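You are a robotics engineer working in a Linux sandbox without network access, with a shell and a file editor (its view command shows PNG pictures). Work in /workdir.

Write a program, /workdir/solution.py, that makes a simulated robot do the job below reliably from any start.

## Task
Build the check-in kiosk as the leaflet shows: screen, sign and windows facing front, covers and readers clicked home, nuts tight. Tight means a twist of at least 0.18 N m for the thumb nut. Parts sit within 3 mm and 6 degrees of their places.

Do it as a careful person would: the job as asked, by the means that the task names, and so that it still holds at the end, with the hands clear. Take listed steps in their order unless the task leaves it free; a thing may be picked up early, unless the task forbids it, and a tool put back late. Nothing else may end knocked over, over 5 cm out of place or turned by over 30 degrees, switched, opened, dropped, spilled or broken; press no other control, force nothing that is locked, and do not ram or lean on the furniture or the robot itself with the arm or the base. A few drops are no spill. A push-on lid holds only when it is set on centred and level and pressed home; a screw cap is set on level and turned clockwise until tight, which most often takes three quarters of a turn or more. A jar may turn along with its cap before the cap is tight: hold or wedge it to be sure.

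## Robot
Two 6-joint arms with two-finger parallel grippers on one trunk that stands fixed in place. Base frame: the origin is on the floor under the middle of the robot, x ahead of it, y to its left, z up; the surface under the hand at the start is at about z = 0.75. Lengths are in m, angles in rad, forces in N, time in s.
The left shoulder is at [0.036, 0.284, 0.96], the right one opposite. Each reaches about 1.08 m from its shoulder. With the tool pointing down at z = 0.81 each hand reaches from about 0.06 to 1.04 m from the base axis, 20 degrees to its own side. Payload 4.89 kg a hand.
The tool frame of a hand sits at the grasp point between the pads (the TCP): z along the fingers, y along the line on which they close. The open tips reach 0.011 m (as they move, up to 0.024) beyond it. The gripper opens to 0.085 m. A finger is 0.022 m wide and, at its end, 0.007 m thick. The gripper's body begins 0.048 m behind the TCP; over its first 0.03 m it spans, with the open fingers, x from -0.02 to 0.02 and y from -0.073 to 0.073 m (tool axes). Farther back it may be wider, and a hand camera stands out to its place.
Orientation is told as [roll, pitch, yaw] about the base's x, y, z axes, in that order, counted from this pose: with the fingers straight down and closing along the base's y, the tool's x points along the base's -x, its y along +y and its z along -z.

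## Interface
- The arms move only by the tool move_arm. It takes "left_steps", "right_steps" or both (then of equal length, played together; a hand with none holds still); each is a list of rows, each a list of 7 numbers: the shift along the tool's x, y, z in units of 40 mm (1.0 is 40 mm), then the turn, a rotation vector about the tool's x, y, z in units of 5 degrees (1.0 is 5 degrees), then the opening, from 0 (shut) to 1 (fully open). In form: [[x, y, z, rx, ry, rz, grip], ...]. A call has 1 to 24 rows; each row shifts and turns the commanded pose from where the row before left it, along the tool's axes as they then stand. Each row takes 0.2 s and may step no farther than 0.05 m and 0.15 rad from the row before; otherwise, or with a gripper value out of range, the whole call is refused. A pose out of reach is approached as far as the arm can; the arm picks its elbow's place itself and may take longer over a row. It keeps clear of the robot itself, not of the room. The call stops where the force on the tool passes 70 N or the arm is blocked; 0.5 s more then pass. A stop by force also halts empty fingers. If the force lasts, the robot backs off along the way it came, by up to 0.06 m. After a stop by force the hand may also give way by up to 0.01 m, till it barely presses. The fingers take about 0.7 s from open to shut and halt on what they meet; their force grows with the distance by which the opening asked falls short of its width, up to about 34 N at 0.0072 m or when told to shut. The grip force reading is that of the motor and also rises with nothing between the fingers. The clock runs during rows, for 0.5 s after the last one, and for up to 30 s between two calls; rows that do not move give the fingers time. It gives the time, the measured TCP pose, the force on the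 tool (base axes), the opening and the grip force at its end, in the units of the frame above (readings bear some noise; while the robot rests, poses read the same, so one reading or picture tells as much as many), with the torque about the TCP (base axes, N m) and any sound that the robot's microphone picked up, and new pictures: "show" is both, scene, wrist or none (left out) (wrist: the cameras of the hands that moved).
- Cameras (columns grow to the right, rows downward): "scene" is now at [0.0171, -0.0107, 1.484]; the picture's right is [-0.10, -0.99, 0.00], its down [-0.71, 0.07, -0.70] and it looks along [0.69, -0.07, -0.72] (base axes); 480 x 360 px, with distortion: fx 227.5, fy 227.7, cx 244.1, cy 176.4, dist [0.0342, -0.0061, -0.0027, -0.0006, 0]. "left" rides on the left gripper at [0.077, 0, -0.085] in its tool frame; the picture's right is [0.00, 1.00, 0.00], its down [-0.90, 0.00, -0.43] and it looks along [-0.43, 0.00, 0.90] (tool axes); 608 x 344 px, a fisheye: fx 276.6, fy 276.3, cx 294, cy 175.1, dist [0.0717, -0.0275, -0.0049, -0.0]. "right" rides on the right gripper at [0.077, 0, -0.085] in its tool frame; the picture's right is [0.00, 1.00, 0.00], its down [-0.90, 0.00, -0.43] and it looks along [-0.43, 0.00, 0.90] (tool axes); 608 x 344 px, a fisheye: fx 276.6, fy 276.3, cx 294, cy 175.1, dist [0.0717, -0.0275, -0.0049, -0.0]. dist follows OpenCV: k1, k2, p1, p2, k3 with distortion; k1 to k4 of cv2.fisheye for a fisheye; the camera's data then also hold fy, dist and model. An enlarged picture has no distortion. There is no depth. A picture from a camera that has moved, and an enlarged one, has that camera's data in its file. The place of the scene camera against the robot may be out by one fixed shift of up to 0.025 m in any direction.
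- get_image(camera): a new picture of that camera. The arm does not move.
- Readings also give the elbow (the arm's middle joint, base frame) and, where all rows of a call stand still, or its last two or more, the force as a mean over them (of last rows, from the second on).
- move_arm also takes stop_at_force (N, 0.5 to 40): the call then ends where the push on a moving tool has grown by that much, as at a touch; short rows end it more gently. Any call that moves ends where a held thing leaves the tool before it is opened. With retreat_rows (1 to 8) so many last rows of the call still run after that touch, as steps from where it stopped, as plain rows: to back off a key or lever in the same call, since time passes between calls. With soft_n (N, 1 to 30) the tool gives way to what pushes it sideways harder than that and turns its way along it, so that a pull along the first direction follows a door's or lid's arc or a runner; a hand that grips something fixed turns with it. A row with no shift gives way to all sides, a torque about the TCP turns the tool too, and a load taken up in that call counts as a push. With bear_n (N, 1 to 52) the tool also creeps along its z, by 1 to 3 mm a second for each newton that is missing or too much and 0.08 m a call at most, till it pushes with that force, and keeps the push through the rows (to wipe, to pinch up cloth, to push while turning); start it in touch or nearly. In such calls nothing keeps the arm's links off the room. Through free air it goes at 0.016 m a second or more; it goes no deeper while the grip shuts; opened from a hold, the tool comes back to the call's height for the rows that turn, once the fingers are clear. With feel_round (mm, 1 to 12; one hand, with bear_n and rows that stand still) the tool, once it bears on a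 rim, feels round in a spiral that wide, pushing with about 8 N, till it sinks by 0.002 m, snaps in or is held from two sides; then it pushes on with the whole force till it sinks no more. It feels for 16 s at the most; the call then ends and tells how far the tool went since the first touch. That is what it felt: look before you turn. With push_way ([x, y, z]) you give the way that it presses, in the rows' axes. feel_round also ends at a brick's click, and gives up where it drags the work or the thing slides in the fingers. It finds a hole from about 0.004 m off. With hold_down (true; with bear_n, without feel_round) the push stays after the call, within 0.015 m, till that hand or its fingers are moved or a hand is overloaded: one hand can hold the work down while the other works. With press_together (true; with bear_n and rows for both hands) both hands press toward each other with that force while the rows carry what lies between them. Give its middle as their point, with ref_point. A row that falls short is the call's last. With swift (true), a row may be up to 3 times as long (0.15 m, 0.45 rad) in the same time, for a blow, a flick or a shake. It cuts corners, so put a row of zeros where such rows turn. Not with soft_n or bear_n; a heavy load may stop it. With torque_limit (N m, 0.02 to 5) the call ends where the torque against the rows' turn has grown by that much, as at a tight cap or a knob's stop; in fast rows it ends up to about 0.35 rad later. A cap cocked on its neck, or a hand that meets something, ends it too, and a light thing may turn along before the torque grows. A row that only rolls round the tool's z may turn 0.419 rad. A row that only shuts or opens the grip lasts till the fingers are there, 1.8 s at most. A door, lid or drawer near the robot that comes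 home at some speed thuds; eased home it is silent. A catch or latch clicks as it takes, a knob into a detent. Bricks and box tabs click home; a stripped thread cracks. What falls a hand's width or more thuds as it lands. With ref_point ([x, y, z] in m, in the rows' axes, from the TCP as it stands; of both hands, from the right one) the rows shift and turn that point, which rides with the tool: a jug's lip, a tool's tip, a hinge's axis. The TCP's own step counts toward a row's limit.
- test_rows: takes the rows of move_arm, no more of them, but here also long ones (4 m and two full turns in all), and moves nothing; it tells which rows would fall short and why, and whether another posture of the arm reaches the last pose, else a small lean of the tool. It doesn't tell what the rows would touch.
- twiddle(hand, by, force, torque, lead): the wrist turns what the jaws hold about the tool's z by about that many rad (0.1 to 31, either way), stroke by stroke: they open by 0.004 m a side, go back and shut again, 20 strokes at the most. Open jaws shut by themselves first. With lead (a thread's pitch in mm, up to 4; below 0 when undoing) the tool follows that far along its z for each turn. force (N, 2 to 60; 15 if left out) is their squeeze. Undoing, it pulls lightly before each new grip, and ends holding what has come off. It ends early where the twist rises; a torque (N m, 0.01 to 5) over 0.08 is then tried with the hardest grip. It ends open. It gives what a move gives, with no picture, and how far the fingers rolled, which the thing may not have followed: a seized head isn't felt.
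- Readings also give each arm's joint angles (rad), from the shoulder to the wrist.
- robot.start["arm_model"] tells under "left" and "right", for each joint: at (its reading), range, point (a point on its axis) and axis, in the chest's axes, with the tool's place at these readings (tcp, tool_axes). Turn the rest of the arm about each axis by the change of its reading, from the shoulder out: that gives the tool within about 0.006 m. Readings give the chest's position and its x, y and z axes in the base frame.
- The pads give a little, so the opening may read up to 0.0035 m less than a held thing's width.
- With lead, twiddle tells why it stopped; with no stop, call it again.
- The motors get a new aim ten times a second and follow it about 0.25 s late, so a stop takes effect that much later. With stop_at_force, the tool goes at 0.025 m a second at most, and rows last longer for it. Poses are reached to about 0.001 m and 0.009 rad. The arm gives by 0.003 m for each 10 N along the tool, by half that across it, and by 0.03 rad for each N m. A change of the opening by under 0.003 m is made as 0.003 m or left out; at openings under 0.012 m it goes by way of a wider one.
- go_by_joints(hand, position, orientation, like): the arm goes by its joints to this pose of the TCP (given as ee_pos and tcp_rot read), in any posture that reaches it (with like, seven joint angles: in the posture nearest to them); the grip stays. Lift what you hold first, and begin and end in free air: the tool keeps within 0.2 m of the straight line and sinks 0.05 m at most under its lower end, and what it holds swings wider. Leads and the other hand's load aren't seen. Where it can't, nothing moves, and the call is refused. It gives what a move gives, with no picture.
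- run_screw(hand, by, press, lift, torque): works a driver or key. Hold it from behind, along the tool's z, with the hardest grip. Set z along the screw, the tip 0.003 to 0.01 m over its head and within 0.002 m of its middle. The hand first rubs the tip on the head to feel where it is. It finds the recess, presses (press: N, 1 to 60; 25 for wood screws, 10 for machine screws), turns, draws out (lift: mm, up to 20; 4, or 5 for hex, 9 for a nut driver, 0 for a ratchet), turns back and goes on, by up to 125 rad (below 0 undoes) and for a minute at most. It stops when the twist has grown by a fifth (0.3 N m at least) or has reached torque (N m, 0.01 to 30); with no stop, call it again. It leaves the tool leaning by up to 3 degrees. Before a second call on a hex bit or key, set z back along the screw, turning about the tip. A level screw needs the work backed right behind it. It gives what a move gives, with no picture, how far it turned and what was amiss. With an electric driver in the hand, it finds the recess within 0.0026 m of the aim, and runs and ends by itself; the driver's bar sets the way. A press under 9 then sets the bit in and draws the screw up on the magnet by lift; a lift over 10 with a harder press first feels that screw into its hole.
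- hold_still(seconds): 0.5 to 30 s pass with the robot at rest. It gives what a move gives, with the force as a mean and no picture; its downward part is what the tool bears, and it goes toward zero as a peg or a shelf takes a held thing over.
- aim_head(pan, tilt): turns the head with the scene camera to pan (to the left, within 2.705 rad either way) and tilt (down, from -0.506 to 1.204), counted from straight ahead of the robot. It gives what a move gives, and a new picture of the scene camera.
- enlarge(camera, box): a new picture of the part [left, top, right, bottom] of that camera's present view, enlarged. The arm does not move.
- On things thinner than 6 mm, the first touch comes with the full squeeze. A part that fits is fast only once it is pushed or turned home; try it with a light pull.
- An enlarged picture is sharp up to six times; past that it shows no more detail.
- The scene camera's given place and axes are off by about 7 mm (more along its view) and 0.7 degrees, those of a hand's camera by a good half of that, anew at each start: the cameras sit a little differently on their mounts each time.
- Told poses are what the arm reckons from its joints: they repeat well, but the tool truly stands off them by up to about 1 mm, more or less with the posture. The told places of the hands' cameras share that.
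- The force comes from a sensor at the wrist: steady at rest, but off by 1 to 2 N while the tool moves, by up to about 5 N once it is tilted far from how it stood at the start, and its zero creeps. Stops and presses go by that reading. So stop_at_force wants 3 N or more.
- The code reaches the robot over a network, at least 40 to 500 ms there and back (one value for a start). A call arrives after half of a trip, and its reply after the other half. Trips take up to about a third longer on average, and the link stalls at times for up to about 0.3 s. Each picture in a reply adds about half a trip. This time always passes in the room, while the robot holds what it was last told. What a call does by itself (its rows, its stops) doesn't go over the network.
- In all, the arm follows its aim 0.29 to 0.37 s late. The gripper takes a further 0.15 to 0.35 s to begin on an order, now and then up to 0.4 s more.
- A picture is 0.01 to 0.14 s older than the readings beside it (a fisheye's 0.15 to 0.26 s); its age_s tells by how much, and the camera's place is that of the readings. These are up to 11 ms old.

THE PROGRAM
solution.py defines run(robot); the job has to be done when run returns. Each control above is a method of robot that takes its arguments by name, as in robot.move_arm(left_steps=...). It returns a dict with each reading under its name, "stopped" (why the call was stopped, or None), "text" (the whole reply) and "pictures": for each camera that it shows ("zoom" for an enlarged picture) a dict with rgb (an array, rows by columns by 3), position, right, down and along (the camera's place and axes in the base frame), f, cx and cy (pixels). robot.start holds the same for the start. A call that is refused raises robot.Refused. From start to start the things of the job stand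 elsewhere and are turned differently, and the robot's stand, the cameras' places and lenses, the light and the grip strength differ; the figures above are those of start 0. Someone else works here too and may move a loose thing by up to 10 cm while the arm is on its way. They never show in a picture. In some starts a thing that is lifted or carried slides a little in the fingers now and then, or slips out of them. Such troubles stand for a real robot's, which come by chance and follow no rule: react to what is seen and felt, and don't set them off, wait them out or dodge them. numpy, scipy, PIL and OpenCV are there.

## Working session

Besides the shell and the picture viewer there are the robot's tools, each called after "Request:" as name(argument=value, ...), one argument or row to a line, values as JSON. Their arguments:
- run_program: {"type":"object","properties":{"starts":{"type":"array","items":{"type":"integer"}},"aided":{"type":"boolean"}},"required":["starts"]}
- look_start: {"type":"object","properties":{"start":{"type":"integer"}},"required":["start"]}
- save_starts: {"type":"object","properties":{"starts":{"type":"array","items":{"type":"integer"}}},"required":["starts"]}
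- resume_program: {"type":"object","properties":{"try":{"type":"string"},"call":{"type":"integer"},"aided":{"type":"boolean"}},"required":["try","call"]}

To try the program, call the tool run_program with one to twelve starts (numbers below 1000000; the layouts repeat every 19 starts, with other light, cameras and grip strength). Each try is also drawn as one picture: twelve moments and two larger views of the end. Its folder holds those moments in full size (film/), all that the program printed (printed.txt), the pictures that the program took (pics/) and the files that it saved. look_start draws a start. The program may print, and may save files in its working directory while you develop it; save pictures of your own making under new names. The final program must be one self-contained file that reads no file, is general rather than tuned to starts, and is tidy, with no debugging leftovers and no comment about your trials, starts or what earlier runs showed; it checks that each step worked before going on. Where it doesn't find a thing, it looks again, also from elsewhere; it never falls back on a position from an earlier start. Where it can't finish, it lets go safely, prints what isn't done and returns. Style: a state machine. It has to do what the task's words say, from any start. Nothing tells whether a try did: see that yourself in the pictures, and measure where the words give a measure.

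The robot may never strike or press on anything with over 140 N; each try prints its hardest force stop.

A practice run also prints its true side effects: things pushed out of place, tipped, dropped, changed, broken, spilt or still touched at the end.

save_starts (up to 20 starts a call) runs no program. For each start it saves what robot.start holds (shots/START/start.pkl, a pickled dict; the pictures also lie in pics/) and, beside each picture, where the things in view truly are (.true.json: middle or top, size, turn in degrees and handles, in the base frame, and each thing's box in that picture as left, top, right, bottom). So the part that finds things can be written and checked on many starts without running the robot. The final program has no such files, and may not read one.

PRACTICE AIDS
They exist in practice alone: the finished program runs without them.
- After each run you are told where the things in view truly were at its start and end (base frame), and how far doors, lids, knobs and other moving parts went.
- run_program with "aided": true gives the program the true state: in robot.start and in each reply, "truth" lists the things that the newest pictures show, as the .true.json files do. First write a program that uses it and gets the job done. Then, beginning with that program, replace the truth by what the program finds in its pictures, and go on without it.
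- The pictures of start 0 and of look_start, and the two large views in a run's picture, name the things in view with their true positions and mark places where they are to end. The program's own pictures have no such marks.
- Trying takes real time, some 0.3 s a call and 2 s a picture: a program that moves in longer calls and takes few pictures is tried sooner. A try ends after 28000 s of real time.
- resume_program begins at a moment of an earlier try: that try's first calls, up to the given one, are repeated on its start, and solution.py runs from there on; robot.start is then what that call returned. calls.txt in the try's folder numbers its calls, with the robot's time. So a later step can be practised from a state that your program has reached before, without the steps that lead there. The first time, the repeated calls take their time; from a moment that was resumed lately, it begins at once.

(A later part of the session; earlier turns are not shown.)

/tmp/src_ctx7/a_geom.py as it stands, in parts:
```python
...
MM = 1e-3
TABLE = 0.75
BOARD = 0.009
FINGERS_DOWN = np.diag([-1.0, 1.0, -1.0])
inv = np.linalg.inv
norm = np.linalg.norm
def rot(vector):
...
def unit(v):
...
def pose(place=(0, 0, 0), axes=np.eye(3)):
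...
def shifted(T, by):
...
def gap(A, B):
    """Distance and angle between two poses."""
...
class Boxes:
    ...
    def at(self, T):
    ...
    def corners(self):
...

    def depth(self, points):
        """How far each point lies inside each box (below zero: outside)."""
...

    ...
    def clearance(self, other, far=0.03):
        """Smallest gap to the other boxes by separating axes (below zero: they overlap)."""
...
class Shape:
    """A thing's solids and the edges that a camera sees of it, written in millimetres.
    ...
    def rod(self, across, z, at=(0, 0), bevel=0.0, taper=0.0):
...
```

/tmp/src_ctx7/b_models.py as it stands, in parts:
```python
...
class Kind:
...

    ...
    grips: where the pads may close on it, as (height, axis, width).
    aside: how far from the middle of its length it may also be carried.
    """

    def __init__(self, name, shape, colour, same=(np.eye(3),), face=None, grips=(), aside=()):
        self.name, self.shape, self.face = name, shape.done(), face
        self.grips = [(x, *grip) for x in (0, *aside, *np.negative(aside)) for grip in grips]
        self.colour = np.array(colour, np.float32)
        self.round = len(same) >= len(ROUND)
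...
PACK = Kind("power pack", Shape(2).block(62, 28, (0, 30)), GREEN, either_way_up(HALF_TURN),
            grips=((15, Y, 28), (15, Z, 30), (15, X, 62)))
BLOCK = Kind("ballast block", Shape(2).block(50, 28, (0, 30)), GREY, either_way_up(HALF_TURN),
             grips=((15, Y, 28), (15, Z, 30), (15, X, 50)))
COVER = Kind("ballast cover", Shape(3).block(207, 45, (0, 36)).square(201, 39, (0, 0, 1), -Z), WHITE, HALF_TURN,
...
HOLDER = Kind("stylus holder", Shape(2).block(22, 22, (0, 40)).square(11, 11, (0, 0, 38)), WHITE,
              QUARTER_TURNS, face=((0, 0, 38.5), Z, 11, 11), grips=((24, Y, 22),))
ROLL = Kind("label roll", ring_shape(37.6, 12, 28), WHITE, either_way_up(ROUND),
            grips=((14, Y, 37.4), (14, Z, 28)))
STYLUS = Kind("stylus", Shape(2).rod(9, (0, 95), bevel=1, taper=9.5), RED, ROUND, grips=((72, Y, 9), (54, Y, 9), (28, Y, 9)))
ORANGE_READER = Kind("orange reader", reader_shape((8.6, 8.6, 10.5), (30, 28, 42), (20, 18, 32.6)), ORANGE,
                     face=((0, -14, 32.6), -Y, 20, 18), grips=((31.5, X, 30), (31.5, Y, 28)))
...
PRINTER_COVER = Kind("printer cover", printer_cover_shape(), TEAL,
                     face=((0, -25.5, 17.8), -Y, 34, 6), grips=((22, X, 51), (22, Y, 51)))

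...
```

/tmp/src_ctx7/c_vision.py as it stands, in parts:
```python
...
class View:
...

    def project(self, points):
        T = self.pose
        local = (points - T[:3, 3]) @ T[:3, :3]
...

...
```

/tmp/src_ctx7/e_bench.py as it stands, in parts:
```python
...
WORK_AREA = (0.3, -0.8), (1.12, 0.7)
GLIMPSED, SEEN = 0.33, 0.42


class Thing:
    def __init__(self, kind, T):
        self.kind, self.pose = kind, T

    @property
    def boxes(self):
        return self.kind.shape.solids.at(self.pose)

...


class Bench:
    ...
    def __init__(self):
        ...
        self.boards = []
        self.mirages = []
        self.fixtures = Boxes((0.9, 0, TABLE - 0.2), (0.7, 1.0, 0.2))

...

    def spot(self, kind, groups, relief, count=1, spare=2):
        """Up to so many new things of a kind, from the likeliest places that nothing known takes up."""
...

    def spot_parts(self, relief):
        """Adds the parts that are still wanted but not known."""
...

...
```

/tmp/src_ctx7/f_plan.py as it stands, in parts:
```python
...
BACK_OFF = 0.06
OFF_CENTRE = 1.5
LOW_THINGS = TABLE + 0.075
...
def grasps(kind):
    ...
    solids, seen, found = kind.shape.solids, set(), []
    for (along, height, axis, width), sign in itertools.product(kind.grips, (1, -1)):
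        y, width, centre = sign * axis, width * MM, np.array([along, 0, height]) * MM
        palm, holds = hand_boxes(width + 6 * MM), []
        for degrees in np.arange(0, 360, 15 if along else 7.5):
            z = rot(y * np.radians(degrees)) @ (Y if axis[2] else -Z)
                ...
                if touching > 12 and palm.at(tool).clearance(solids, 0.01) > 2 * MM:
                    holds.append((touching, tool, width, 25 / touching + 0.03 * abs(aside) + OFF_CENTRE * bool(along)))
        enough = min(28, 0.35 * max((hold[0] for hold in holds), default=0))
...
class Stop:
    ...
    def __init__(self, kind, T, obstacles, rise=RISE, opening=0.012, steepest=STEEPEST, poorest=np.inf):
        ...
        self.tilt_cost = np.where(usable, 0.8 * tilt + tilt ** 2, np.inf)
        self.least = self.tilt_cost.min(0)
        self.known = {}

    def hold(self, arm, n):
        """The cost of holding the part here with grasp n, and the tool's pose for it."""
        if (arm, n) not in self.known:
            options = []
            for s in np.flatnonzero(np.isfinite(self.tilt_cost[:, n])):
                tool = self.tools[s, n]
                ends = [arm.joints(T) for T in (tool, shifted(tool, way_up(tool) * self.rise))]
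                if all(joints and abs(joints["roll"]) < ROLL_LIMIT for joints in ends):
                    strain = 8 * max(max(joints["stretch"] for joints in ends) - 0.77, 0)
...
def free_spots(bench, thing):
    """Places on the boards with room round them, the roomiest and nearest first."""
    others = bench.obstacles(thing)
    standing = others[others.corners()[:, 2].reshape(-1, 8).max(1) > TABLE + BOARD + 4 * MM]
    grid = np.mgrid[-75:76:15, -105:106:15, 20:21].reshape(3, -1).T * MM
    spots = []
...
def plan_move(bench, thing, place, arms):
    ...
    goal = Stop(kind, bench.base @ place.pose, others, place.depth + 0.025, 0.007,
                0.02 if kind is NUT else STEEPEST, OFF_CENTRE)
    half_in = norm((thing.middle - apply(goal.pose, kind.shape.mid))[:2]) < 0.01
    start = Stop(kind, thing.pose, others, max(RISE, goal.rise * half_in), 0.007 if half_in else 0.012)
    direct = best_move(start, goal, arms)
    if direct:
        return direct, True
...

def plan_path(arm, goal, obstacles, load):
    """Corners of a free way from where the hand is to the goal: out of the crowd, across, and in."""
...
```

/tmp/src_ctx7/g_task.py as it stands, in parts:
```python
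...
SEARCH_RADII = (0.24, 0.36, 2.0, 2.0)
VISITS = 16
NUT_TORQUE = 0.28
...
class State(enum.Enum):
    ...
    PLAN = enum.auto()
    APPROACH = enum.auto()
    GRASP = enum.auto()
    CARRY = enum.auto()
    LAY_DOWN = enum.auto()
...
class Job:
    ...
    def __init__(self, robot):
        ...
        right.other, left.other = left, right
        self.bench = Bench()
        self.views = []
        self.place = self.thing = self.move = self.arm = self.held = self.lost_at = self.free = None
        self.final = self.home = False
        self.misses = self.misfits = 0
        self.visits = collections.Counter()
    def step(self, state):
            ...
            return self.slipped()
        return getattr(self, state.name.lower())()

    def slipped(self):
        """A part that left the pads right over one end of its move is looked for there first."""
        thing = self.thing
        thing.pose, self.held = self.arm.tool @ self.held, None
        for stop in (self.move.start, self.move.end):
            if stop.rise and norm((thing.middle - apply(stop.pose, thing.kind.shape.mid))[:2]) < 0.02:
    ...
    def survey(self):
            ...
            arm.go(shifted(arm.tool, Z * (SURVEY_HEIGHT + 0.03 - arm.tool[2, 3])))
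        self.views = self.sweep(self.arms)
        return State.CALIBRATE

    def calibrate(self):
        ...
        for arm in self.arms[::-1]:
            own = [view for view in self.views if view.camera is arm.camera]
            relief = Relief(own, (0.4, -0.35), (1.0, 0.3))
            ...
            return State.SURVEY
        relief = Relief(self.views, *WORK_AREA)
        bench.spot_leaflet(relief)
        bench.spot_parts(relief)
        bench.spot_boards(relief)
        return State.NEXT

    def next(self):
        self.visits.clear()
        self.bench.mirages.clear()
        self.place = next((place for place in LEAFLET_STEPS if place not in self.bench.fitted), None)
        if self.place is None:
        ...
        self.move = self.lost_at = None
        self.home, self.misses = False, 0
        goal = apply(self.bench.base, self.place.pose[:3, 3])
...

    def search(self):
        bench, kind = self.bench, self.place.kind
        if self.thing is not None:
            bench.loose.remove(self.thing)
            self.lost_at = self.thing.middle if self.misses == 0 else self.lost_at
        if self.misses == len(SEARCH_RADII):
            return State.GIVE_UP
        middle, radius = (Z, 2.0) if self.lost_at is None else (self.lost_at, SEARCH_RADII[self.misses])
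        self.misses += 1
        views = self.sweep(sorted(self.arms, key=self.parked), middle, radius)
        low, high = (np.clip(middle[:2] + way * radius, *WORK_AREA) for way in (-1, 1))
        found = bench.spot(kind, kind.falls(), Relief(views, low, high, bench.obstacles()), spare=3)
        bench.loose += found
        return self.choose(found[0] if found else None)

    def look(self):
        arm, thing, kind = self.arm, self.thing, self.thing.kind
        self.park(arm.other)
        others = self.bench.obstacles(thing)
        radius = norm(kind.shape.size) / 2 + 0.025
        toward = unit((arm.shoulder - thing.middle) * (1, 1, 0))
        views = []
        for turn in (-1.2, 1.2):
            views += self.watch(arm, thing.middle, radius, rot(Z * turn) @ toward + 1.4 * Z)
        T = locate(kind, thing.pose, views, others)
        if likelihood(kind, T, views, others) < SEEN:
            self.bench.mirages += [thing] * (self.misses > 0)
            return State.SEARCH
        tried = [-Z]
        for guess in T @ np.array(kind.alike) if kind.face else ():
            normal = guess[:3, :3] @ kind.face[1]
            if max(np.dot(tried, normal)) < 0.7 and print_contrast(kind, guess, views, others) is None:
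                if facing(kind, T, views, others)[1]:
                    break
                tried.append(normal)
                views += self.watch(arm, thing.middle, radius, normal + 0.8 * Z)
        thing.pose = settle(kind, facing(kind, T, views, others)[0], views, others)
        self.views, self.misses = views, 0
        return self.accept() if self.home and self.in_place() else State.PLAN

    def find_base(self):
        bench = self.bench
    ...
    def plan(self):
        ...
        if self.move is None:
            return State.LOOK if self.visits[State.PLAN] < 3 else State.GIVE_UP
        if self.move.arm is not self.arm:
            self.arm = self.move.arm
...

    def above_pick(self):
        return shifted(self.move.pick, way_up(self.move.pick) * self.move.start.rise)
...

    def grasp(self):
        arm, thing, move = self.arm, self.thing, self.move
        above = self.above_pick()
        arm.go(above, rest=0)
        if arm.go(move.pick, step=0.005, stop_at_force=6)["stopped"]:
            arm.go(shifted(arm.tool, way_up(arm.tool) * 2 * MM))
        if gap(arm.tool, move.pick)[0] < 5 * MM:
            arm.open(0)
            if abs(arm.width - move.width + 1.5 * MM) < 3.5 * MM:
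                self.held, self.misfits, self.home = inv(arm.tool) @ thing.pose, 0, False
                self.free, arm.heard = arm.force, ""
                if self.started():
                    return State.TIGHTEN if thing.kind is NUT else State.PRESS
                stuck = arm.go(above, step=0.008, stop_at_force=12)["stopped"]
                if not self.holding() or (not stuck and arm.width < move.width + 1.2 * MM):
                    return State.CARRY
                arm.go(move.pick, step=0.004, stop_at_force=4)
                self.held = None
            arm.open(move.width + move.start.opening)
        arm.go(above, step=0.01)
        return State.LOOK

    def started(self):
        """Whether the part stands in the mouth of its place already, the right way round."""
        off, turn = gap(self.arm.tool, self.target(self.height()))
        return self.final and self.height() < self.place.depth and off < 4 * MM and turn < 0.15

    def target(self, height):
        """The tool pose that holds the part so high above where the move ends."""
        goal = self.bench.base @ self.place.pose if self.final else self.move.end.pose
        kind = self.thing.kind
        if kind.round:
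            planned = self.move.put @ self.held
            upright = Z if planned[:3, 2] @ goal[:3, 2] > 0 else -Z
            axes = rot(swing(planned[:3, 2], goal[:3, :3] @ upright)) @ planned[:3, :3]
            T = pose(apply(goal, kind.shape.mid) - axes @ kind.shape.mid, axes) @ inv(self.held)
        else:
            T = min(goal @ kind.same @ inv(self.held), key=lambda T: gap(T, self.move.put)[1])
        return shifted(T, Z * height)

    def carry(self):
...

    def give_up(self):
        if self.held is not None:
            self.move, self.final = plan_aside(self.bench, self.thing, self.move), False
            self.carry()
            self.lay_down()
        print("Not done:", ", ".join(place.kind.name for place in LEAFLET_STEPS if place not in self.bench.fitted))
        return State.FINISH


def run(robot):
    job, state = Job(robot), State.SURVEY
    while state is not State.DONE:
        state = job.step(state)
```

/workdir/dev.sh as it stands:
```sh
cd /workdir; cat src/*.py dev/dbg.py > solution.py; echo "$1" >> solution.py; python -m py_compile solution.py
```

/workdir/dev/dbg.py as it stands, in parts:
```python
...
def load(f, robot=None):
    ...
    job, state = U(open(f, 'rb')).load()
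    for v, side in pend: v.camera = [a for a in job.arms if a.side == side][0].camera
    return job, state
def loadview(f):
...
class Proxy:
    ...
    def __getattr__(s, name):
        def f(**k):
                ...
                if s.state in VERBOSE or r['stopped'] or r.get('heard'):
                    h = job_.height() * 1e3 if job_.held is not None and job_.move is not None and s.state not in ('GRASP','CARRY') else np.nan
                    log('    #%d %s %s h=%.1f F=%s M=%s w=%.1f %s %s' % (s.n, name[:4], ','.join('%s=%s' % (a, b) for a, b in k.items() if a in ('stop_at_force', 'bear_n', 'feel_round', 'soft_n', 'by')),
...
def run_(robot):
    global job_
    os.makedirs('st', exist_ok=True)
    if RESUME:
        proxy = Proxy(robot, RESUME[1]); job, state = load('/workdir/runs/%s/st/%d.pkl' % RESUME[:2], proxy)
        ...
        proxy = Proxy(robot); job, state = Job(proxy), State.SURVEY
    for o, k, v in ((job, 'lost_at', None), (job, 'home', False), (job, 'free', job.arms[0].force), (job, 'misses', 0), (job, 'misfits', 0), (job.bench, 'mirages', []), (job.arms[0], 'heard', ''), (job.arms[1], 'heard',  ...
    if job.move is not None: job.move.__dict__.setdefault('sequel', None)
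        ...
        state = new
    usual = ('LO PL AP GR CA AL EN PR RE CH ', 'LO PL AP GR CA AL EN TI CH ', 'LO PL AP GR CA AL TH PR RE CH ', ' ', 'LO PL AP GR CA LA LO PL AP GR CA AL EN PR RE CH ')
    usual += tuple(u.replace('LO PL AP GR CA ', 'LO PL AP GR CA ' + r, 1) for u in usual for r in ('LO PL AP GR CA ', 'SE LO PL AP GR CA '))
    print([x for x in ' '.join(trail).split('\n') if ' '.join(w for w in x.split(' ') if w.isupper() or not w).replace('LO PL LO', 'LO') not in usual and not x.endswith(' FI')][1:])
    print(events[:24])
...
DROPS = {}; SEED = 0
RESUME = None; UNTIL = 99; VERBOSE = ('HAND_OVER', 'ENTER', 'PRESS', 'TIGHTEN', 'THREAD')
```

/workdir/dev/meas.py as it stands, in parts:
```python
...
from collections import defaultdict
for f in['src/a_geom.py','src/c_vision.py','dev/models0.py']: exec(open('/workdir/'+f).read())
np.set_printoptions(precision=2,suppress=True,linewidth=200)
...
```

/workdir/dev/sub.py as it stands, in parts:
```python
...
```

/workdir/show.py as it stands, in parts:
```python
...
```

```bash
cd /workdir; cat > /tmp/e9.py <<'EOF'
exec(open('/workdir/dev/sub.py').read())
sub('src/b_models.py',
'''    aside: how far from the middle of its length it may also be carried.
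    """

    def __init__(self, name, shape, colour, same=(np.eye(3),), face=None, grips=(), aside=()):
        self.name, self.shape, self.face = name, shape.done(), face
        self.grips = [(x, *grip) for x in (0, *aside, *np.negative(aside)) for grip in grips]
''','''    makeshift, aside: other grips, and offsets along its length, that do for carrying but not for fitting.
    """

    def __init__(self, name, shape, colour, same=(np.eye(3),), face=None, grips=(), makeshift=(), aside=()):
        self.name, self.shape, self.face = name, shape.done(), face
        self.grips = [(0, *grip, False) for grip in grips] + [(0, *grip, True) for grip in makeshift]
        self.grips += [(way * x, *grip, True) for way in (1, -1) for x in aside for grip in grips]
''',
'grips=((15, Y, 28), (15, Z, 30), (15, X, 62)))','grips=((15, Y, 28), (15, Z, 30)), makeshift=((15, X, 62),))',
'grips=((15, Y, 28), (15, Z, 30), (15, X, 50)))','grips=((15, Y, 28), (15, Z, 30)), makeshift=((15, X, 50),))',
'grips=((24, Y, 22),))','grips=((24, Y, 22),), makeshift=((20, Z, 40),))',
'grips=((22, X, 51), (22, Y, 51)))','grips=((22, X, 51), (22, Y, 51)),\n                     makeshift=((20, Z, 40),))',
'''STYLUS = Kind("stylus", Shape(2).rod(9, (0, 95), bevel=1, taper=9.5), RED, ROUND, grips=''','''STYLUS = Kind("stylus", Shape(2).rod(9, (0, 95), bevel=1, taper=9.5), RED, ROUND,
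              grips=''')
sub('src/f_plan.py','OFF_CENTRE = 1.5','MAKESHIFT = 1.5',
'for (along, height, axis, width), sign in','for (along, height, axis, width, makeshift), sign in',
'OFF_CENTRE * bool(along)','MAKESHIFT * makeshift','15 if along else 7.5','15 if along else 7.5',
'''else STEEPEST, OFF_CENTRE)''','''else STEEPEST, MAKESHIFT)''',
'''    start = Stop(kind, thing.pose, others, max(RISE, goal.rise * half_in), 0.007 if half_in else 0.012)
''','''    start = Stop(kind, thing.pose, others, max(RISE, goal.rise * half_in), 0.007 if half_in else 0.012)
    start.rule_out(thing.fumbles)
''',
'''        self.least = self.tilt_cost.min(0)
        self.known = {}
''','''        self.least = self.tilt_cost.min(0)
        self.known = {}

    def rule_out(self, fumbles):
        """Drops the tool poses that are much like two of those that have failed."""
        y, z, place = (self.tools[..., :3, k] for k in (1, 2, 3))
        failures = sum((np.abs(y @ T[:3, 1]) > 0.9) & (z @ T[:3, 2] > 0.95) & (norm(place - T[:3, 3], axis=2) < 0.02)
                       for T in fumbles)
        self.tilt_cost = np.where(failures > 1, np.inf, self.tilt_cost)
        self.least = self.tilt_cost.min(0)
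''',
'''def plan_path(arm''','''def plan_drag(bench, thing, arms):
    """A hand, its pose with the shut fingertips on a hemmed-in part, and a shift that drags that into the open."""
    others, half = bench.obstacles(thing), thing.kind.shape.size / 2
    standing = others.above(thing.boxes.corners()[:, 2].min() + 3 * MM)
    tightest = min(thing.boxes.clearance(standing), 2 * MM) - MM
    top = (half / np.maximum(np.abs(thing.pose[2, :3]), 1e-3)).min()
    if tightest < -6 * MM or top > 1.5 * half.min():
        return None
    length, shifts = thing.pose[:3, half.argmax()] + 1e-3 * X, []
    for k in range(16):
        way = rot(Z * k * np.pi / 8) @ unit(length * (1, 1, 0))
        for far in np.arange(0.01, 0.15, 0.01):
            boxes = thing.boxes.at(pose(way * far))
            room = boxes.clearance(standing, 0.04)
            if room < tightest or (way[0] < 0 and thing.middle[0] + way[0] * far < bench.front + 0.03):
                break
            shifts.append((room - 0.05 * far, way * far))
    for _, shift in sorted(shifts, key=lambda entry: -entry[0])[:40]:
        for lean, arm, yaw in itertools.product((0, 0.4, -0.4), arms, np.radians(range(0, 360, 30))):
            axes = rot(Z * yaw) @ FINGERS_DOWN @ rot(Y * lean)
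            first = pose(thing.middle + top * Z - axes[:, 2] * tip_reach(0), axes)
            poses = (shifted(first, by) for by in (*np.linspace(4 * MM * Z, shift + 4 * MM * Z, 6), RISE * Z))
            if all(arm.reaches(T, -0.1) and arm.body(T, 0).clearance(others) > 2 * MM for T in poses):
                return arm, first, shift
    return None


def plan_path(arm''',
'''    standing = others[others.corners()[:, 2].reshape(-1, 8).max(1) > TABLE + BOARD + 4 * MM]
''','''    standing = others.above(TABLE + BOARD + 4 * MM)
''','''    others = bench.obstacles(thing)
    standing = others.above(TABLE + BOARD + 4 * MM)
''','''    standing = bench.obstacles(thing).above(TABLE + BOARD + 4 * MM)
''')
sub('src/a_geom.py','''    def depth(self, points):''','''    def above(self, height):
        """Those that reach higher than this."""
        return self[self.corners()[:, 2].reshape(-1, 8).max(1) > height]

    def depth(self, points):''')
sub('src/c_vision.py','''    def project(self, points):
        T = self.pose''','''    def shrink(self):
        """Frees the memory that the blurred pictures take."""
        self._soft.clear()

    def project(self, points):
        T = self.pose''')
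sub('src/e_bench.py','''class Thing:
    def __init__(self, kind, T):
        self.kind, self.pose = kind, T
''','''class Thing:
    """A part or a board, with the tool poses that failed to grip it and whether the pads have felt how it lies."""

    def __init__(self, kind, T):
        self.kind, self.pose = kind, T
        self.fumbles, self.felt = [], False
''','''        self.mirages = []
''','''        self.front = WORK_AREA[0][0]
''')
between('src/e_bench.py','    def spot(self','    def spot_parts','''    def spot(self, kind, groups, relief, count, spare=2, before=()):
        """Up to so many new things of a kind, from the likeliest places that nothing known takes up.

        What earlier views, from before the thing went astray, bear out as well counts for little.
        """
        known, found = self.obstacles(), []
        taken = self.obstacles(racks=False)
        for poses in groups:
            free = (T for _, T in relief.search(kind, poses, 20) if kind.shape.solids.at(T).clearance(taken) > -0.012)
            found += [examine(kind, T, relief.views, known) for T in itertools.islice(free, count + spare)]
        found = [(score - 0.7 * likelihood(kind, T, before, known), T) for score, T in found if score > GLIMPSED]
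        things = []
        for novelty, T in sorted(found, key=lambda entry: -entry[0]):
            thing = Thing(kind, T)
            if novelty > 0.6 * GLIMPSED and len(things) < count and thing.boxes.clearance(taken) > -5 * MM:
                things.append(thing)
                taken += thing.boxes
        return things

''')
sub('src/g_task.py','VISITS = 16','VISITS = 20\nDRAG_PUSH = 5',
'''    APPROACH = enum.auto()
    GRASP = enum.auto()
''','''    DRAG = enum.auto()
    APPROACH = enum.auto()
    GRASP = enum.auto()
    LIFT = enum.auto()
''',
'''        self.bench = Bench()
        self.views = []
''','''        self.robot, self.bench = robot, Bench()
        self.first_views, self.views, self.leads = [], [], []
''','self.misses = self.misfits = 0','self.sweeps = self.misfits = 0',
'''        return getattr(self, state.name.lower())()
''','''        try:
            return getattr(self, state.name.lower())()
        except self.robot.Refused as reason:
            print("Refused:", reason)
            return State.DONE if State.GIVE_UP in self.visits else State.GIVE_UP
''',
'''        thing.pose, self.held = self.arm.tool @ self.held, None
        for stop in''','''        thing.pose, thing.felt, self.held = self.arm.tool @ self.held, False, None
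        for stop in''',
'        self.views = self.sweep(self.arms)\n','        self.first_views = self.sweep(self.arms)\n',
'own = [view for view in self.views if','own = [view for view in self.first_views if',
'relief = Relief(self.views, *WORK_AREA)','relief = Relief(self.first_views, *WORK_AREA)',
'''        bench.spot_boards(relief)
''','''        bench.spot_boards(relief)
        bench.front = bench.obstacles().above(TABLE + MM).corners()[:, 0].min()
        for view in self.first_views:
            view.shrink()
''','''        self.bench.mirages.clear()
''','','self.home, self.misses = False, 0','self.home, self.sweeps, self.leads = False, 0, []',
'''            return State.LOOK if self.visits[State.PLAN] < 3 else State.GIVE_UP
''','''            return State.DRAG
''')
between('src/g_task.py','    def search(self):','    def find_base','''    def search(self):
        """Follows up the next lead; where none is left, sweeps the table more widely than before."""
        bench, kind = self.bench, self.place.kind
        if self.thing is not None:
            bench.loose.remove(self.thing)
            self.lost_at, self.thing = self.lost_at if self.sweeps else self.thing.middle, None
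        if not self.leads:
            if self.sweeps == len(SEARCH_RADII):
                return State.GIVE_UP
            middle, radius = (Z, 2.0) if self.lost_at is None else (self.lost_at, SEARCH_RADII[self.sweeps])
            self.sweeps += 1
            views = self.sweep(sorted(self.arms, key=self.parked), middle, radius)
            low, high = (np.clip(middle[:2] + way * radius, *WORK_AREA) for way in (-1, 1))
            before = self.first_views * (self.lost_at is not None and self.sweeps < len(SEARCH_RADII))
            self.leads = bench.spot(kind, kind.falls(), Relief(views, low, high, bench.obstacles()), 2, 3, before)
        bench.loose += self.leads[:1]
        return self.choose(self.leads.pop(0) if self.leads else None)

    def look(self):
        arm, thing, kind = self.arm, self.thing, self.thing.kind
        self.park(arm.other)
        others = self.bench.obstacles(thing)
        radius = norm(kind.shape.size) / 2 + 0.025
        toward = unit((arm.shoulder - thing.middle) * (1, 1, 0))
        views = []
        for sides in ([rot(Z * turn) @ toward + 1.4 * Z for turn in (-1.2, 1.2)], [toward + 4 * Z]):
            for side in sides:
                views += self.watch(arm, thing.middle, radius, side)
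            T = locate(kind, thing.pose, views, others)
            score = likelihood(kind, T, views, others)
            if not GLIMPSED / 2 < score < WELL_SEEN:
                break
        if score < SEEN:
            return State.SEARCH
        tried = [-Z]
        for guess in T @ np.array(kind.alike) if kind.face else ():
            normal = guess[:3, :3] @ kind.face[1]
            if max(np.dot(tried, normal)) < 0.7 and print_contrast(kind, guess, views, others) is None:
                if facing(kind, T, views, others)[1]:
                    break
                tried.append(normal)
                views += self.watch(arm, thing.middle, radius, normal + 0.8 * Z)
        if thing.felt:
            T = min((T @ turn @ S for turn in kind.alike for S in kind.same), key=lambda T: gap(T, thing.pose)[1])
        thing.pose = settle(kind, T if thing.felt else facing(kind, T, views, others)[0], views, others)
        self.views = views
        return self.accept() if self.home and self.in_place() else State.PLAN

''')
sub('src/e_bench.py','GLIMPSED, SEEN = 0.33, 0.42','GLIMPSED, SEEN, WELL_SEEN = 0.33, 0.42, 0.6')
between('src/g_task.py','    def grasp(self):','    def started','''    def grasp(self):
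        arm, thing, move = self.arm, self.thing, self.move
        arm.go(self.above_pick(), rest=0)
        if arm.go(move.pick, step=0.005, stop_at_force=6)["stopped"]:
            arm.go(shifted(arm.tool, way_up(arm.tool) * 2 * MM))
        if gap(arm.tool, move.pick)[0] < 5 * MM:
            arm.open(0)
        if not (arm.grip == 0 and -5 * MM < arm.width - move.width < 3 * MM):
            empty = arm.width < 2 * MM
            self.fumbled()
            return State.SEARCH if empty and (self.sweeps or len(thing.fumbles) > 1) else State.LOOK
        self.held, self.free, arm.heard = inv(arm.tool) @ thing.pose, arm.force, ""
        self.home, self.misfits, self.sweeps, self.leads = False, 0, 0, []
        if self.started():
            return State.TIGHTEN if thing.kind is NUT else State.PRESS
        return State.LIFT

    def fumbled(self):
        self.held = None
        self.thing.fumbles.append(self.move.pick)
        self.arm.open(self.move.width + self.move.start.opening)
        self.arm.go(self.above_pick(), step=0.01)

    def lift(self):
        """Lifts the part, and sets it back if it is caught, cocked, or by its width lies on another side."""
        arm, thing, move, kind = self.arm, self.thing, self.move, self.thing.kind
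        stuck = arm.go(self.above_pick(), step=0.008, stop_at_force=12)["stopped"]
        if not self.holding():
            return self.slipped()
        turns = np.array(kind.alike[:1] if kind.face else kind.alike)
        sizes = np.abs((self.held @ turns)[:, 1, :3]) @ kind.shape.size
        errors = np.abs(sizes - sizes[0] + move.width - arm.width)
        errors[0] -= 0.5 * MM
        thing.felt = np.ptp(sizes) > MM and errors.min() < 0.6 * MM
        thing.pose = thing.pose @ turns[errors.argmin()]
        if not stuck and errors.argmin() == 0 and arm.width < move.width + 1.2 * MM:
            thing.fumbles.clear()
            return State.CARRY
        arm.go(move.pick, step=0.004, stop_at_force=4)
        self.fumbled()
        return State.LOOK

''')
sub('src/g_task.py','''    def above_pick(self):''','''    def drag(self):
        thing = self.thing
        plan = plan_drag(self.bench, thing, (self.arm, self.arm.other))
        if plan is None:
            return State.SEARCH
        arm, first, shift = plan
        self.arm = arm
        arm.open(0)
        if self.park(arm.other) and self.travel(arm, shifted(first, RISE * Z)):
            if arm.go(shifted(first, -0.01 * Z), step=0.003, stop_at_force=3)["stopped"]:
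                arm.go(shifted(arm.tool, shift), step=0.002, bear_n=DRAG_PUSH, push_way=self.down())
                thing.pose, thing.felt, thing.fumbles = shifted(thing.pose, shift), False, []
            arm.go(shifted(arm.tool, RISE * Z), step=0.008)
        return State.LOOK

    def above_pick(self):''')
between('src/g_task.py','    def give_up','def run(','''    def give_up(self):
        """Sets down what is held, at a free spot if there is a way to one, and says what is left to do."""
        arm = self.arm
        print("Not done:", ", ".join(place.kind.name for place in LEAFLET_STEPS if place not in self.bench.fitted))
        if self.held is not None:
            self.move, self.final = plan_aside(self.bench, self.thing, self.move), False
            self.carry()
            arm.go(shifted(arm.tool, Z * (TABLE - arm.tool[2, 3])), step=0.002, stop_at_force=3)
            self.let_go()
        return State.FINISH


''')
sub('dev/dbg.py',"(job, 'misses', 0), (job, 'misfits', 0), (job.bench, 'mirages', []),","(job, 'sweeps', 0), (job, 'leads', []), (job, 'robot', proxy), (job, 'misfits', 0),",
"    for v, side in pend: v.camera = [a for a in job.arms if a.side == side][0].camera\n",
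"""    if 'first_views' not in job.__dict__:
        d = os.path.dirname(os.path.dirname(f)) + '/vw/'; job.first_views = [loadview(d + '%d.pkl' % n) for n in sorted(int(x[:-4]) for x in os.listdir(d))[:32] if n < 110]
        pend += [(v, v.camera.side) for v in job.first_views]
        if job.bench.boards: job.bench.front = job.bench.obstacles().above(TABLE + MM).corners()[:, 0].min()
    for t in job.bench.loose + [job.thing] * (job.thing is not None): t.__dict__.setdefault('fumbles', []); t.__dict__.setdefault('felt', False)
    for v, side in pend: v.camera = [a for a in job.arms if a.side == side][0].camera
""",
"usual = ('LO PL AP GR CA AL EN PR RE CH ', 'LO PL AP GR CA AL EN TI CH ', 'LO PL AP GR CA AL TH PR RE CH ', ' ', 'LO PL AP GR CA LA LO PL AP GR CA AL EN PR RE CH ')",
"usual = ('LO PL AP GR CA AL EN PR RE CH ', 'LO PL AP GR CA AL EN TI CH ', 'LO PL AP GR CA AL TH PR RE CH ', ' ', 'LO PL AP GR CA LA LO PL AP GR CA AL EN PR RE CH ')",
".replace('LO PL LO', 'LO') not in usual",".replace('LO PL LO', 'LO').replace('GR LI CA', 'GR CA') not in usual",
"s.state not in ('GRASP','CARRY')","s.state not in ('GRASP','CARRY','LIFT')",
"VERBOSE = ('HAND_OVER',","VERBOSE = ('DRAG', 'HAND_OVER',")
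EOF
python /tmp/e9.py && ./dev.sh '' && for r in 10 12 16; do echo == $r; grep -v "^    " runs/026_start$r/log.txt | tail -32 | cut -c1-150 | head -22; done
```

```text
== 10
213 PRESS 
215 RELEASE 
217 CHECK  base [ 0.  -0.1  0.1] [0. 0. 0.]
220 NEXT ==== ballast cover t=477 real=399 cpu=82
220 LOOK [-0.1 -0.3 -0.9] [-0.2 -0.8 -0. ]
225 PLAN left cost 0.2 w 45 tilt 0 0 final True
225 APPROACH [-0.  0.  0.] [-0. -0. -0.]
228 GRASP 
232 CARRY 
234 ALIGN  base [-0.2 -0.2  0.7] [ 0.  -0.   0.2]
243 ENTER 
244 PRESS 
246 RELEASE 
248 CHECK  base [-0.1 -0.3 -0.1] [-0.   0.  -0.1]
251 NEXT ==== post t=554 real=445 cpu=88
251 LOOK [ 0.2 -0.  -0.6] [-0.1  0.   1. ]
256 PLAN left cost 0.2 w 21 tilt 0 0 final True
256 APPROACH [0.1 0.  0. ] [ 0.  -0.  -0.2]
259 GRASP 
263 CARRY 
266 LOOK 
271 SEARCH found [0.584 0.189 0.777] up [-0.003  0.997 -0.076]
== 12
274 GRASP 
281 LOOK [ 0.2 -0.5 -0.6] [ 0.  -0.   0.5]
286 PLAN right cost 0.5 w 28 tilt 0 0 final True
286 APPROACH [-0.2 -0.2  0.1] [-0.   0.  -0.2]
289 GRASP 
296 LOOK [-0.1 -0.2  0.8] [0.  0.  0.7]
301 PLAN right cost 0.5 w 28 tilt 0 0 final True
301 APPROACH [ 0.2 -0.1 -0.3] [-0.   0.  -0.9]
304 GRASP 
311 LOOK [ 0.3 -0.2 -0.1] [ 0.  -0.   0.9]
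316 PLAN right cost 0.5 w 28 tilt 0 0 final True
316 APPROACH [ 0.2 -0.  -0.2] [-0.  0. -1.]
319 GRASP 
326 LOOK [-0.1  0.   0.4] [ 0.  -0.   0.5]
331 PLAN right cost 0.5 w 28 tilt 0 0 final True
331 APPROACH [ 0.1 -0.   0. ] [-0.  -0.  -0.4]
334 GRASP 
341 LOOK [ 0.7 -0.7  0. ] [0. 0. 1.]
346 PLAN right cost 0.5 w 28 tilt 0 0 final True
346 APPROACH [ 0.2 -0.  -0.2] [-0.   0.  -0.9]
349 GRASP 
356 LOOK [ 0.2 -0.2  0.7] [0.  0.  1.5]
== 16
605 PLAN right cost 0.6 w 27 tilt 0 0 final True
605 APPROACH [0.1 0.  0.1] [-0.   0.  17.2]
608 GRASP 
612 CARRY 
614 ALIGN  base [ 0.5 -0.   0.1] [-0.2  0.   0.2]
622 ENTER 
623 TIGHTEN 
628 CHECK  base [ 0.2 -0.  -0.2] [ 0.   0.  -0.4]
631 NEXT ==== sign t=1616 real=1128 cpu=176
631 LOOK [-1.9 -0.1 -1.4] [-0.2  4.3 -0. ]
636 PLAN left cost 0.3 w 6 tilt 0 0 final True
636 APPROACH [-0.1 -0.   0.2] [-0.  -0.  -0.1]
639 GRASP 
643 CARRY 
645 ALIGN  base [-0.2 -1.  -0.6] [ 0.1 -0.   0.4]
654 ENTER 
656 PRESS 
657 RELEASE 
659 CHECK  base [ 0.4  0.  -0. ] [ 0. -0. -0.]
662 NEXT ==== stylus holder t=1698 real=1179 cpu=182
662 LOOK [-0.5  1.  -0.3] [ 0.   0.5 -1.4]
668 PLAN right cost 0.8 w 22 tilt 7 7 final True
```

```bash
cd /workdir; python - <<'EOF'
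exec(open('/workdir/dev/sub.py').read())
sub('dev/dbg.py',"""    global job_
    os.makedirs('st', exist_ok=True)
""","""    global job_, RESUME, UNTIL, DROPS
    os.makedirs('st', exist_ok=True)
    if isinstance(RESUME, list):
        def off(r):
            j = load('/workdir/runs/%s/st/%d.pkl' % r[0][:2])[0]; return sum(norm(a.tool[:3, 3] - robot.start[a.side + '_ee_pos']) for a in j.arms)
        r = min(RESUME, key=off); RESUME, UNTIL = r[:2]; DROPS = r[2] if len(r) > 2 else {}
""")
EOF
grep -v "^    #" runs/026_start16/log.txt | tail -14 | cut -c1-150; grep -v "^    #" runs/026_start10/log.txt | tail -12 | cut -c1-150;  grep -v "^    #" runs/026_start17/log.txt | grep -n NEXT | tail -3;  grep -v "^    #" runs/026_start17/log.txt | tail -25 | cut -c1-150 | head -12
```

```text
662 NEXT ==== stylus holder t=1698 real=1179 cpu=182
662 LOOK [-0.5  1.  -0.3] [ 0.   0.5 -1.4]
668 PLAN right cost 0.8 w 22 tilt 7 7 final True
668 APPROACH [ 0.1 -0.1  0.1] [-0.  -0.   0.3]
671 GRASP 
    DROPPED at [ 0.711 -0.195  0.95 ]
675 CARRY 
679 SEARCH found [ 0.742 -0.197  0.761] up [0.01  1.    0.017]
696 LOOK [-0.4 -0.5  0.3] [-0.5  1.  -0.3]
705 PLAN 
705 LOOK [-0.4 -0.1 -0.5] [-0.  -0.   0.2]
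713 PLAN 
713 GIVE_UP 
713 FINISH 
266 LOOK 
271 SEARCH found [0.584 0.189 0.777] up [-0.003  0.997 -0.076]
283 LOOK 
287 SEARCH found [0.372 0.168 0.773] up [-0.207 -0.975  0.078]
320 LOOK 
325 SEARCH found [0.372 0.265 0.772] up [-0.209  0.974 -0.082]
390 LOOK [ -5.2  36.1 -32.8] [-4.5 -9.1  0.6]
395 PLAN 
395 LOOK [-1.6  5.5 -0.8] [179.    0.1 -18.8]
399 PLAN 
399 GIVE_UP 
399 FINISH 
3:101 NEXT ==== power pack t=145 real=262 cpu=70
0 SURVEY 
68 CALIBRATE 
101 NEXT ==== power pack t=145 real=262 cpu=70
101 LOOK 
101 SEARCH 
101 SEARCH 
101 SEARCH 
101 SEARCH 
101 SEARCH 
101 GIVE_UP 
101 FINISH 
```

```bash
cd /workdir; ./dev.sh "RESUME=[(('026_start12',281),3),(('026_start16',696),13),(('026_start10',266),5)]"; cat > /tmp/t.py <<'EOF'
exec(open('/workdir/dev/ld.py').read())
job,st=S_('026_start16',705);b=job.bench;t=time.time()
m,f=plan_move(b,job.thing,job.place,(job.arm,job.arm.other));print(m and (m.cost,m.width),f,time.time()-t,b.front,len(job.first_views))
t=time.time();d=plan_drag(b,job.thing,(job.arm,job.arm.other));print(d and (d[0].side,d[1],d[2]),time.time()-t)
EOF
OMP_NUM_THREADS=1 python /tmp/t.py; grep -n "" runs/026_start12/log.txt | grep NEXT
```

```text
(np.float64(6.202610901511089), np.float64(0.04)) False 53.30831575393677 0.5552527775968621 32
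('right', array([[-0.   , -1.   ,  0.   ,  0.742],
       [-0.921,  0.   ,  0.389, -0.207],
       [-0.389,  0.   , -0.921,  0.794],
       [ 0.   ,  0.   ,  0.   ,  1.   ]]), array([ 0.08 , -0.009,  0.   ])) 0.048453569412231445
3:102 NEXT ==== power pack t=161 real=275 cpu=73
27:146 NEXT ==== ballast block t=295 real=330 cpu=80
```

Request:
resume_program(
  try="026_start10",
  call=266,
  aided=true,
)

```text
start 10: the program ran to its end; ended at 1394 s after 197 calls; force stops 0; side effects: none; picture: runs/027_start10/film.png
truly, at the start (base frame, m): kiosk base middle [0.595, -0.075, 0.772], turned -104.0 degrees; ballast block middle [0.427, -0.509, 0.774], turned 156.0 degrees; ballast block middle [0.405, -0.227, 0.765], turned -160.0 degrees; power pack middle [0.602, -0.502, 0.774], turned 59.0 degrees; frame post middle [0.615, 0.308, 0.845], turned -90.0 degrees; frame post middle [0.615, 0.116, 0.845], turned -90.0 degrees; tablet sill middle [0.5, 0.212, 0.767], turned -90.0 degrees; check-in tablet middle [0.68, 0.212, 0.811], turned -90.0 degrees; frame rail middle [0.553, 0.212, 0.769], turned -90.0 degrees; header sign middle [0.615, 0.212, 0.782], turned -90.0 degrees; label roll middle [0.527, -0.522, 0.773], turned 22.0 degrees; stylus holder middle [0.834, -0.41, 0.77], turned -161.0 degrees; stylus middle [0.667, -0.337, 0.806], turned -90.0 degrees; ballast cover middle [0.435, 0.212, 0.777], turned -90.0 degrees; thumb nut middle [0.443, -0.372, 0.766], turned -90.0 degrees; thumb nut middle [0.461, -0.444, 0.766], turned -145.0 degrees
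truly, at the end (base frame, m): kiosk base middle [0.595, -0.075, 0.772], turned -104.0 degrees; ballast block middle [0.645, -0.159, 0.779], turned -103.0 degrees; ballast block middle [0.678, -0.023, 0.779], turned -104.0 degrees; power pack middle [0.661, -0.091, 0.779], turned 77.0 degrees; frame post middle [0.615, 0.307, 0.845], turned -90.0 degrees; frame post middle [0.582, 0.189, 0.771], turned -126.0 degrees; tablet sill middle [0.5, 0.211, 0.767], turned -90.0 degrees; check-in tablet middle [0.68, 0.211, 0.811], turned -90.0 degrees; frame rail middle [0.55, 0.212, 0.769], turned -92.0 degrees; header sign middle [0.619, 0.211, 0.782], turned -90.0 degrees; label roll middle [0.527, -0.522, 0.773], turned 22.0 degrees; stylus holder middle [0.834, -0.41, 0.77], turned -161.0 degrees; stylus middle [0.667, -0.337, 0.806], turned -90.0 degrees; ballast cover middle [0.661, -0.091, 0.782], turned -104.0 degrees; thumb nut middle [0.443, -0.372, 0.766], turned -90.0 degrees; thumb nut middle [0.461, -0.444, 0.766], turned -145.0 degrees
Not done: post, post, sill, tablet, rail, thumb nut, thumb nut, sign, stylus holder, label roll, orange reader, blue reader, printer cover, stylus
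[]
[]
END t=1394 real=558 cpu=274
```

```bash
cd /workdir; grep -v "^    #" runs/027_start10/log.txt | cut -c1-150; python show.py 27 266 290 500 3
```

```text
266 LOOK 
271 SEARCH found [0.582 0.19  0.773] up [-1.    -0.007  0.005]
283 LOOK [-0.2  0.  -1.2] [-0.3  0.4 -0.1]
287 PLAN 
287 DRAG 
292 LOOK [0.  9.5 0.5] [-0. -0. -0.]
297 PLAN 
297 DRAG 
302 LOOK [ 0.2 10.  -0.5] [-0.  0. -0.]
307 PLAN 
307 DRAG 
312 LOOK [ 0.2 10.2  0.2] [0. 0. 0.]
317 PLAN 
317 DRAG 
322 LOOK [ 0.1 10.1  0. ] [ 0. -0.  0.]
327 PLAN 
327 DRAG 
332 LOOK [ 0.1  9.9 -0.2] [ 0.   0.  -0.1]
337 PLAN 
337 DRAG 
342 LOOK [ 0.1 10.  -0.3] [-0.   0.   0.1]
347 PLAN 
347 DRAG 
352 LOOK [0.5 9.8 0.3] [ 0. -0. -0.]
357 PLAN 
357 DRAG 
362 LOOK [-0.  10.1 -0.2] [0.  0.  0.1]
367 PLAN 
367 DRAG 
372 LOOK [-0.  10.1 -0.1] [-0. -0. -0.]
377 PLAN 
377 DRAG 
382 LOOK [ 0.2 10.1  0.1] [ 0.  0. -0.]
387 PLAN 
387 DRAG 
392 LOOK [0.1 9.8 0.5] [-0. -0.  0.]
397 PLAN 
397 DRAG 
402 LOOK [-0.1  9.6 -0.1] [-0. -0. -0.]
407 PLAN 
407 DRAG 
412 LOOK [ 0.5 10.1 -0.4] [ 0.  0. -0.]
417 PLAN 
417 DRAG 
422 LOOK [0.1 9.9 0.5] [ 0. -0.  0.]
427 PLAN 
427 DRAG 
432 LOOK [ 0.   9.9 -0.2] [-0.  0.  0.]
437 PLAN 
437 DRAG 
442 LOOK [ 0.2 10.5  0.1] [0. 0. 0.]
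447 PLAN 
447 DRAG 
452 LOOK [ 0.2  9.7 -0.3] [-0.   0.  -0.1]
457 PLAN 
457 DRAG 
462 LOOK [0. 0. 0.] [0. 0. 0.]
462 GIVE_UP 
462 FINISH 
```

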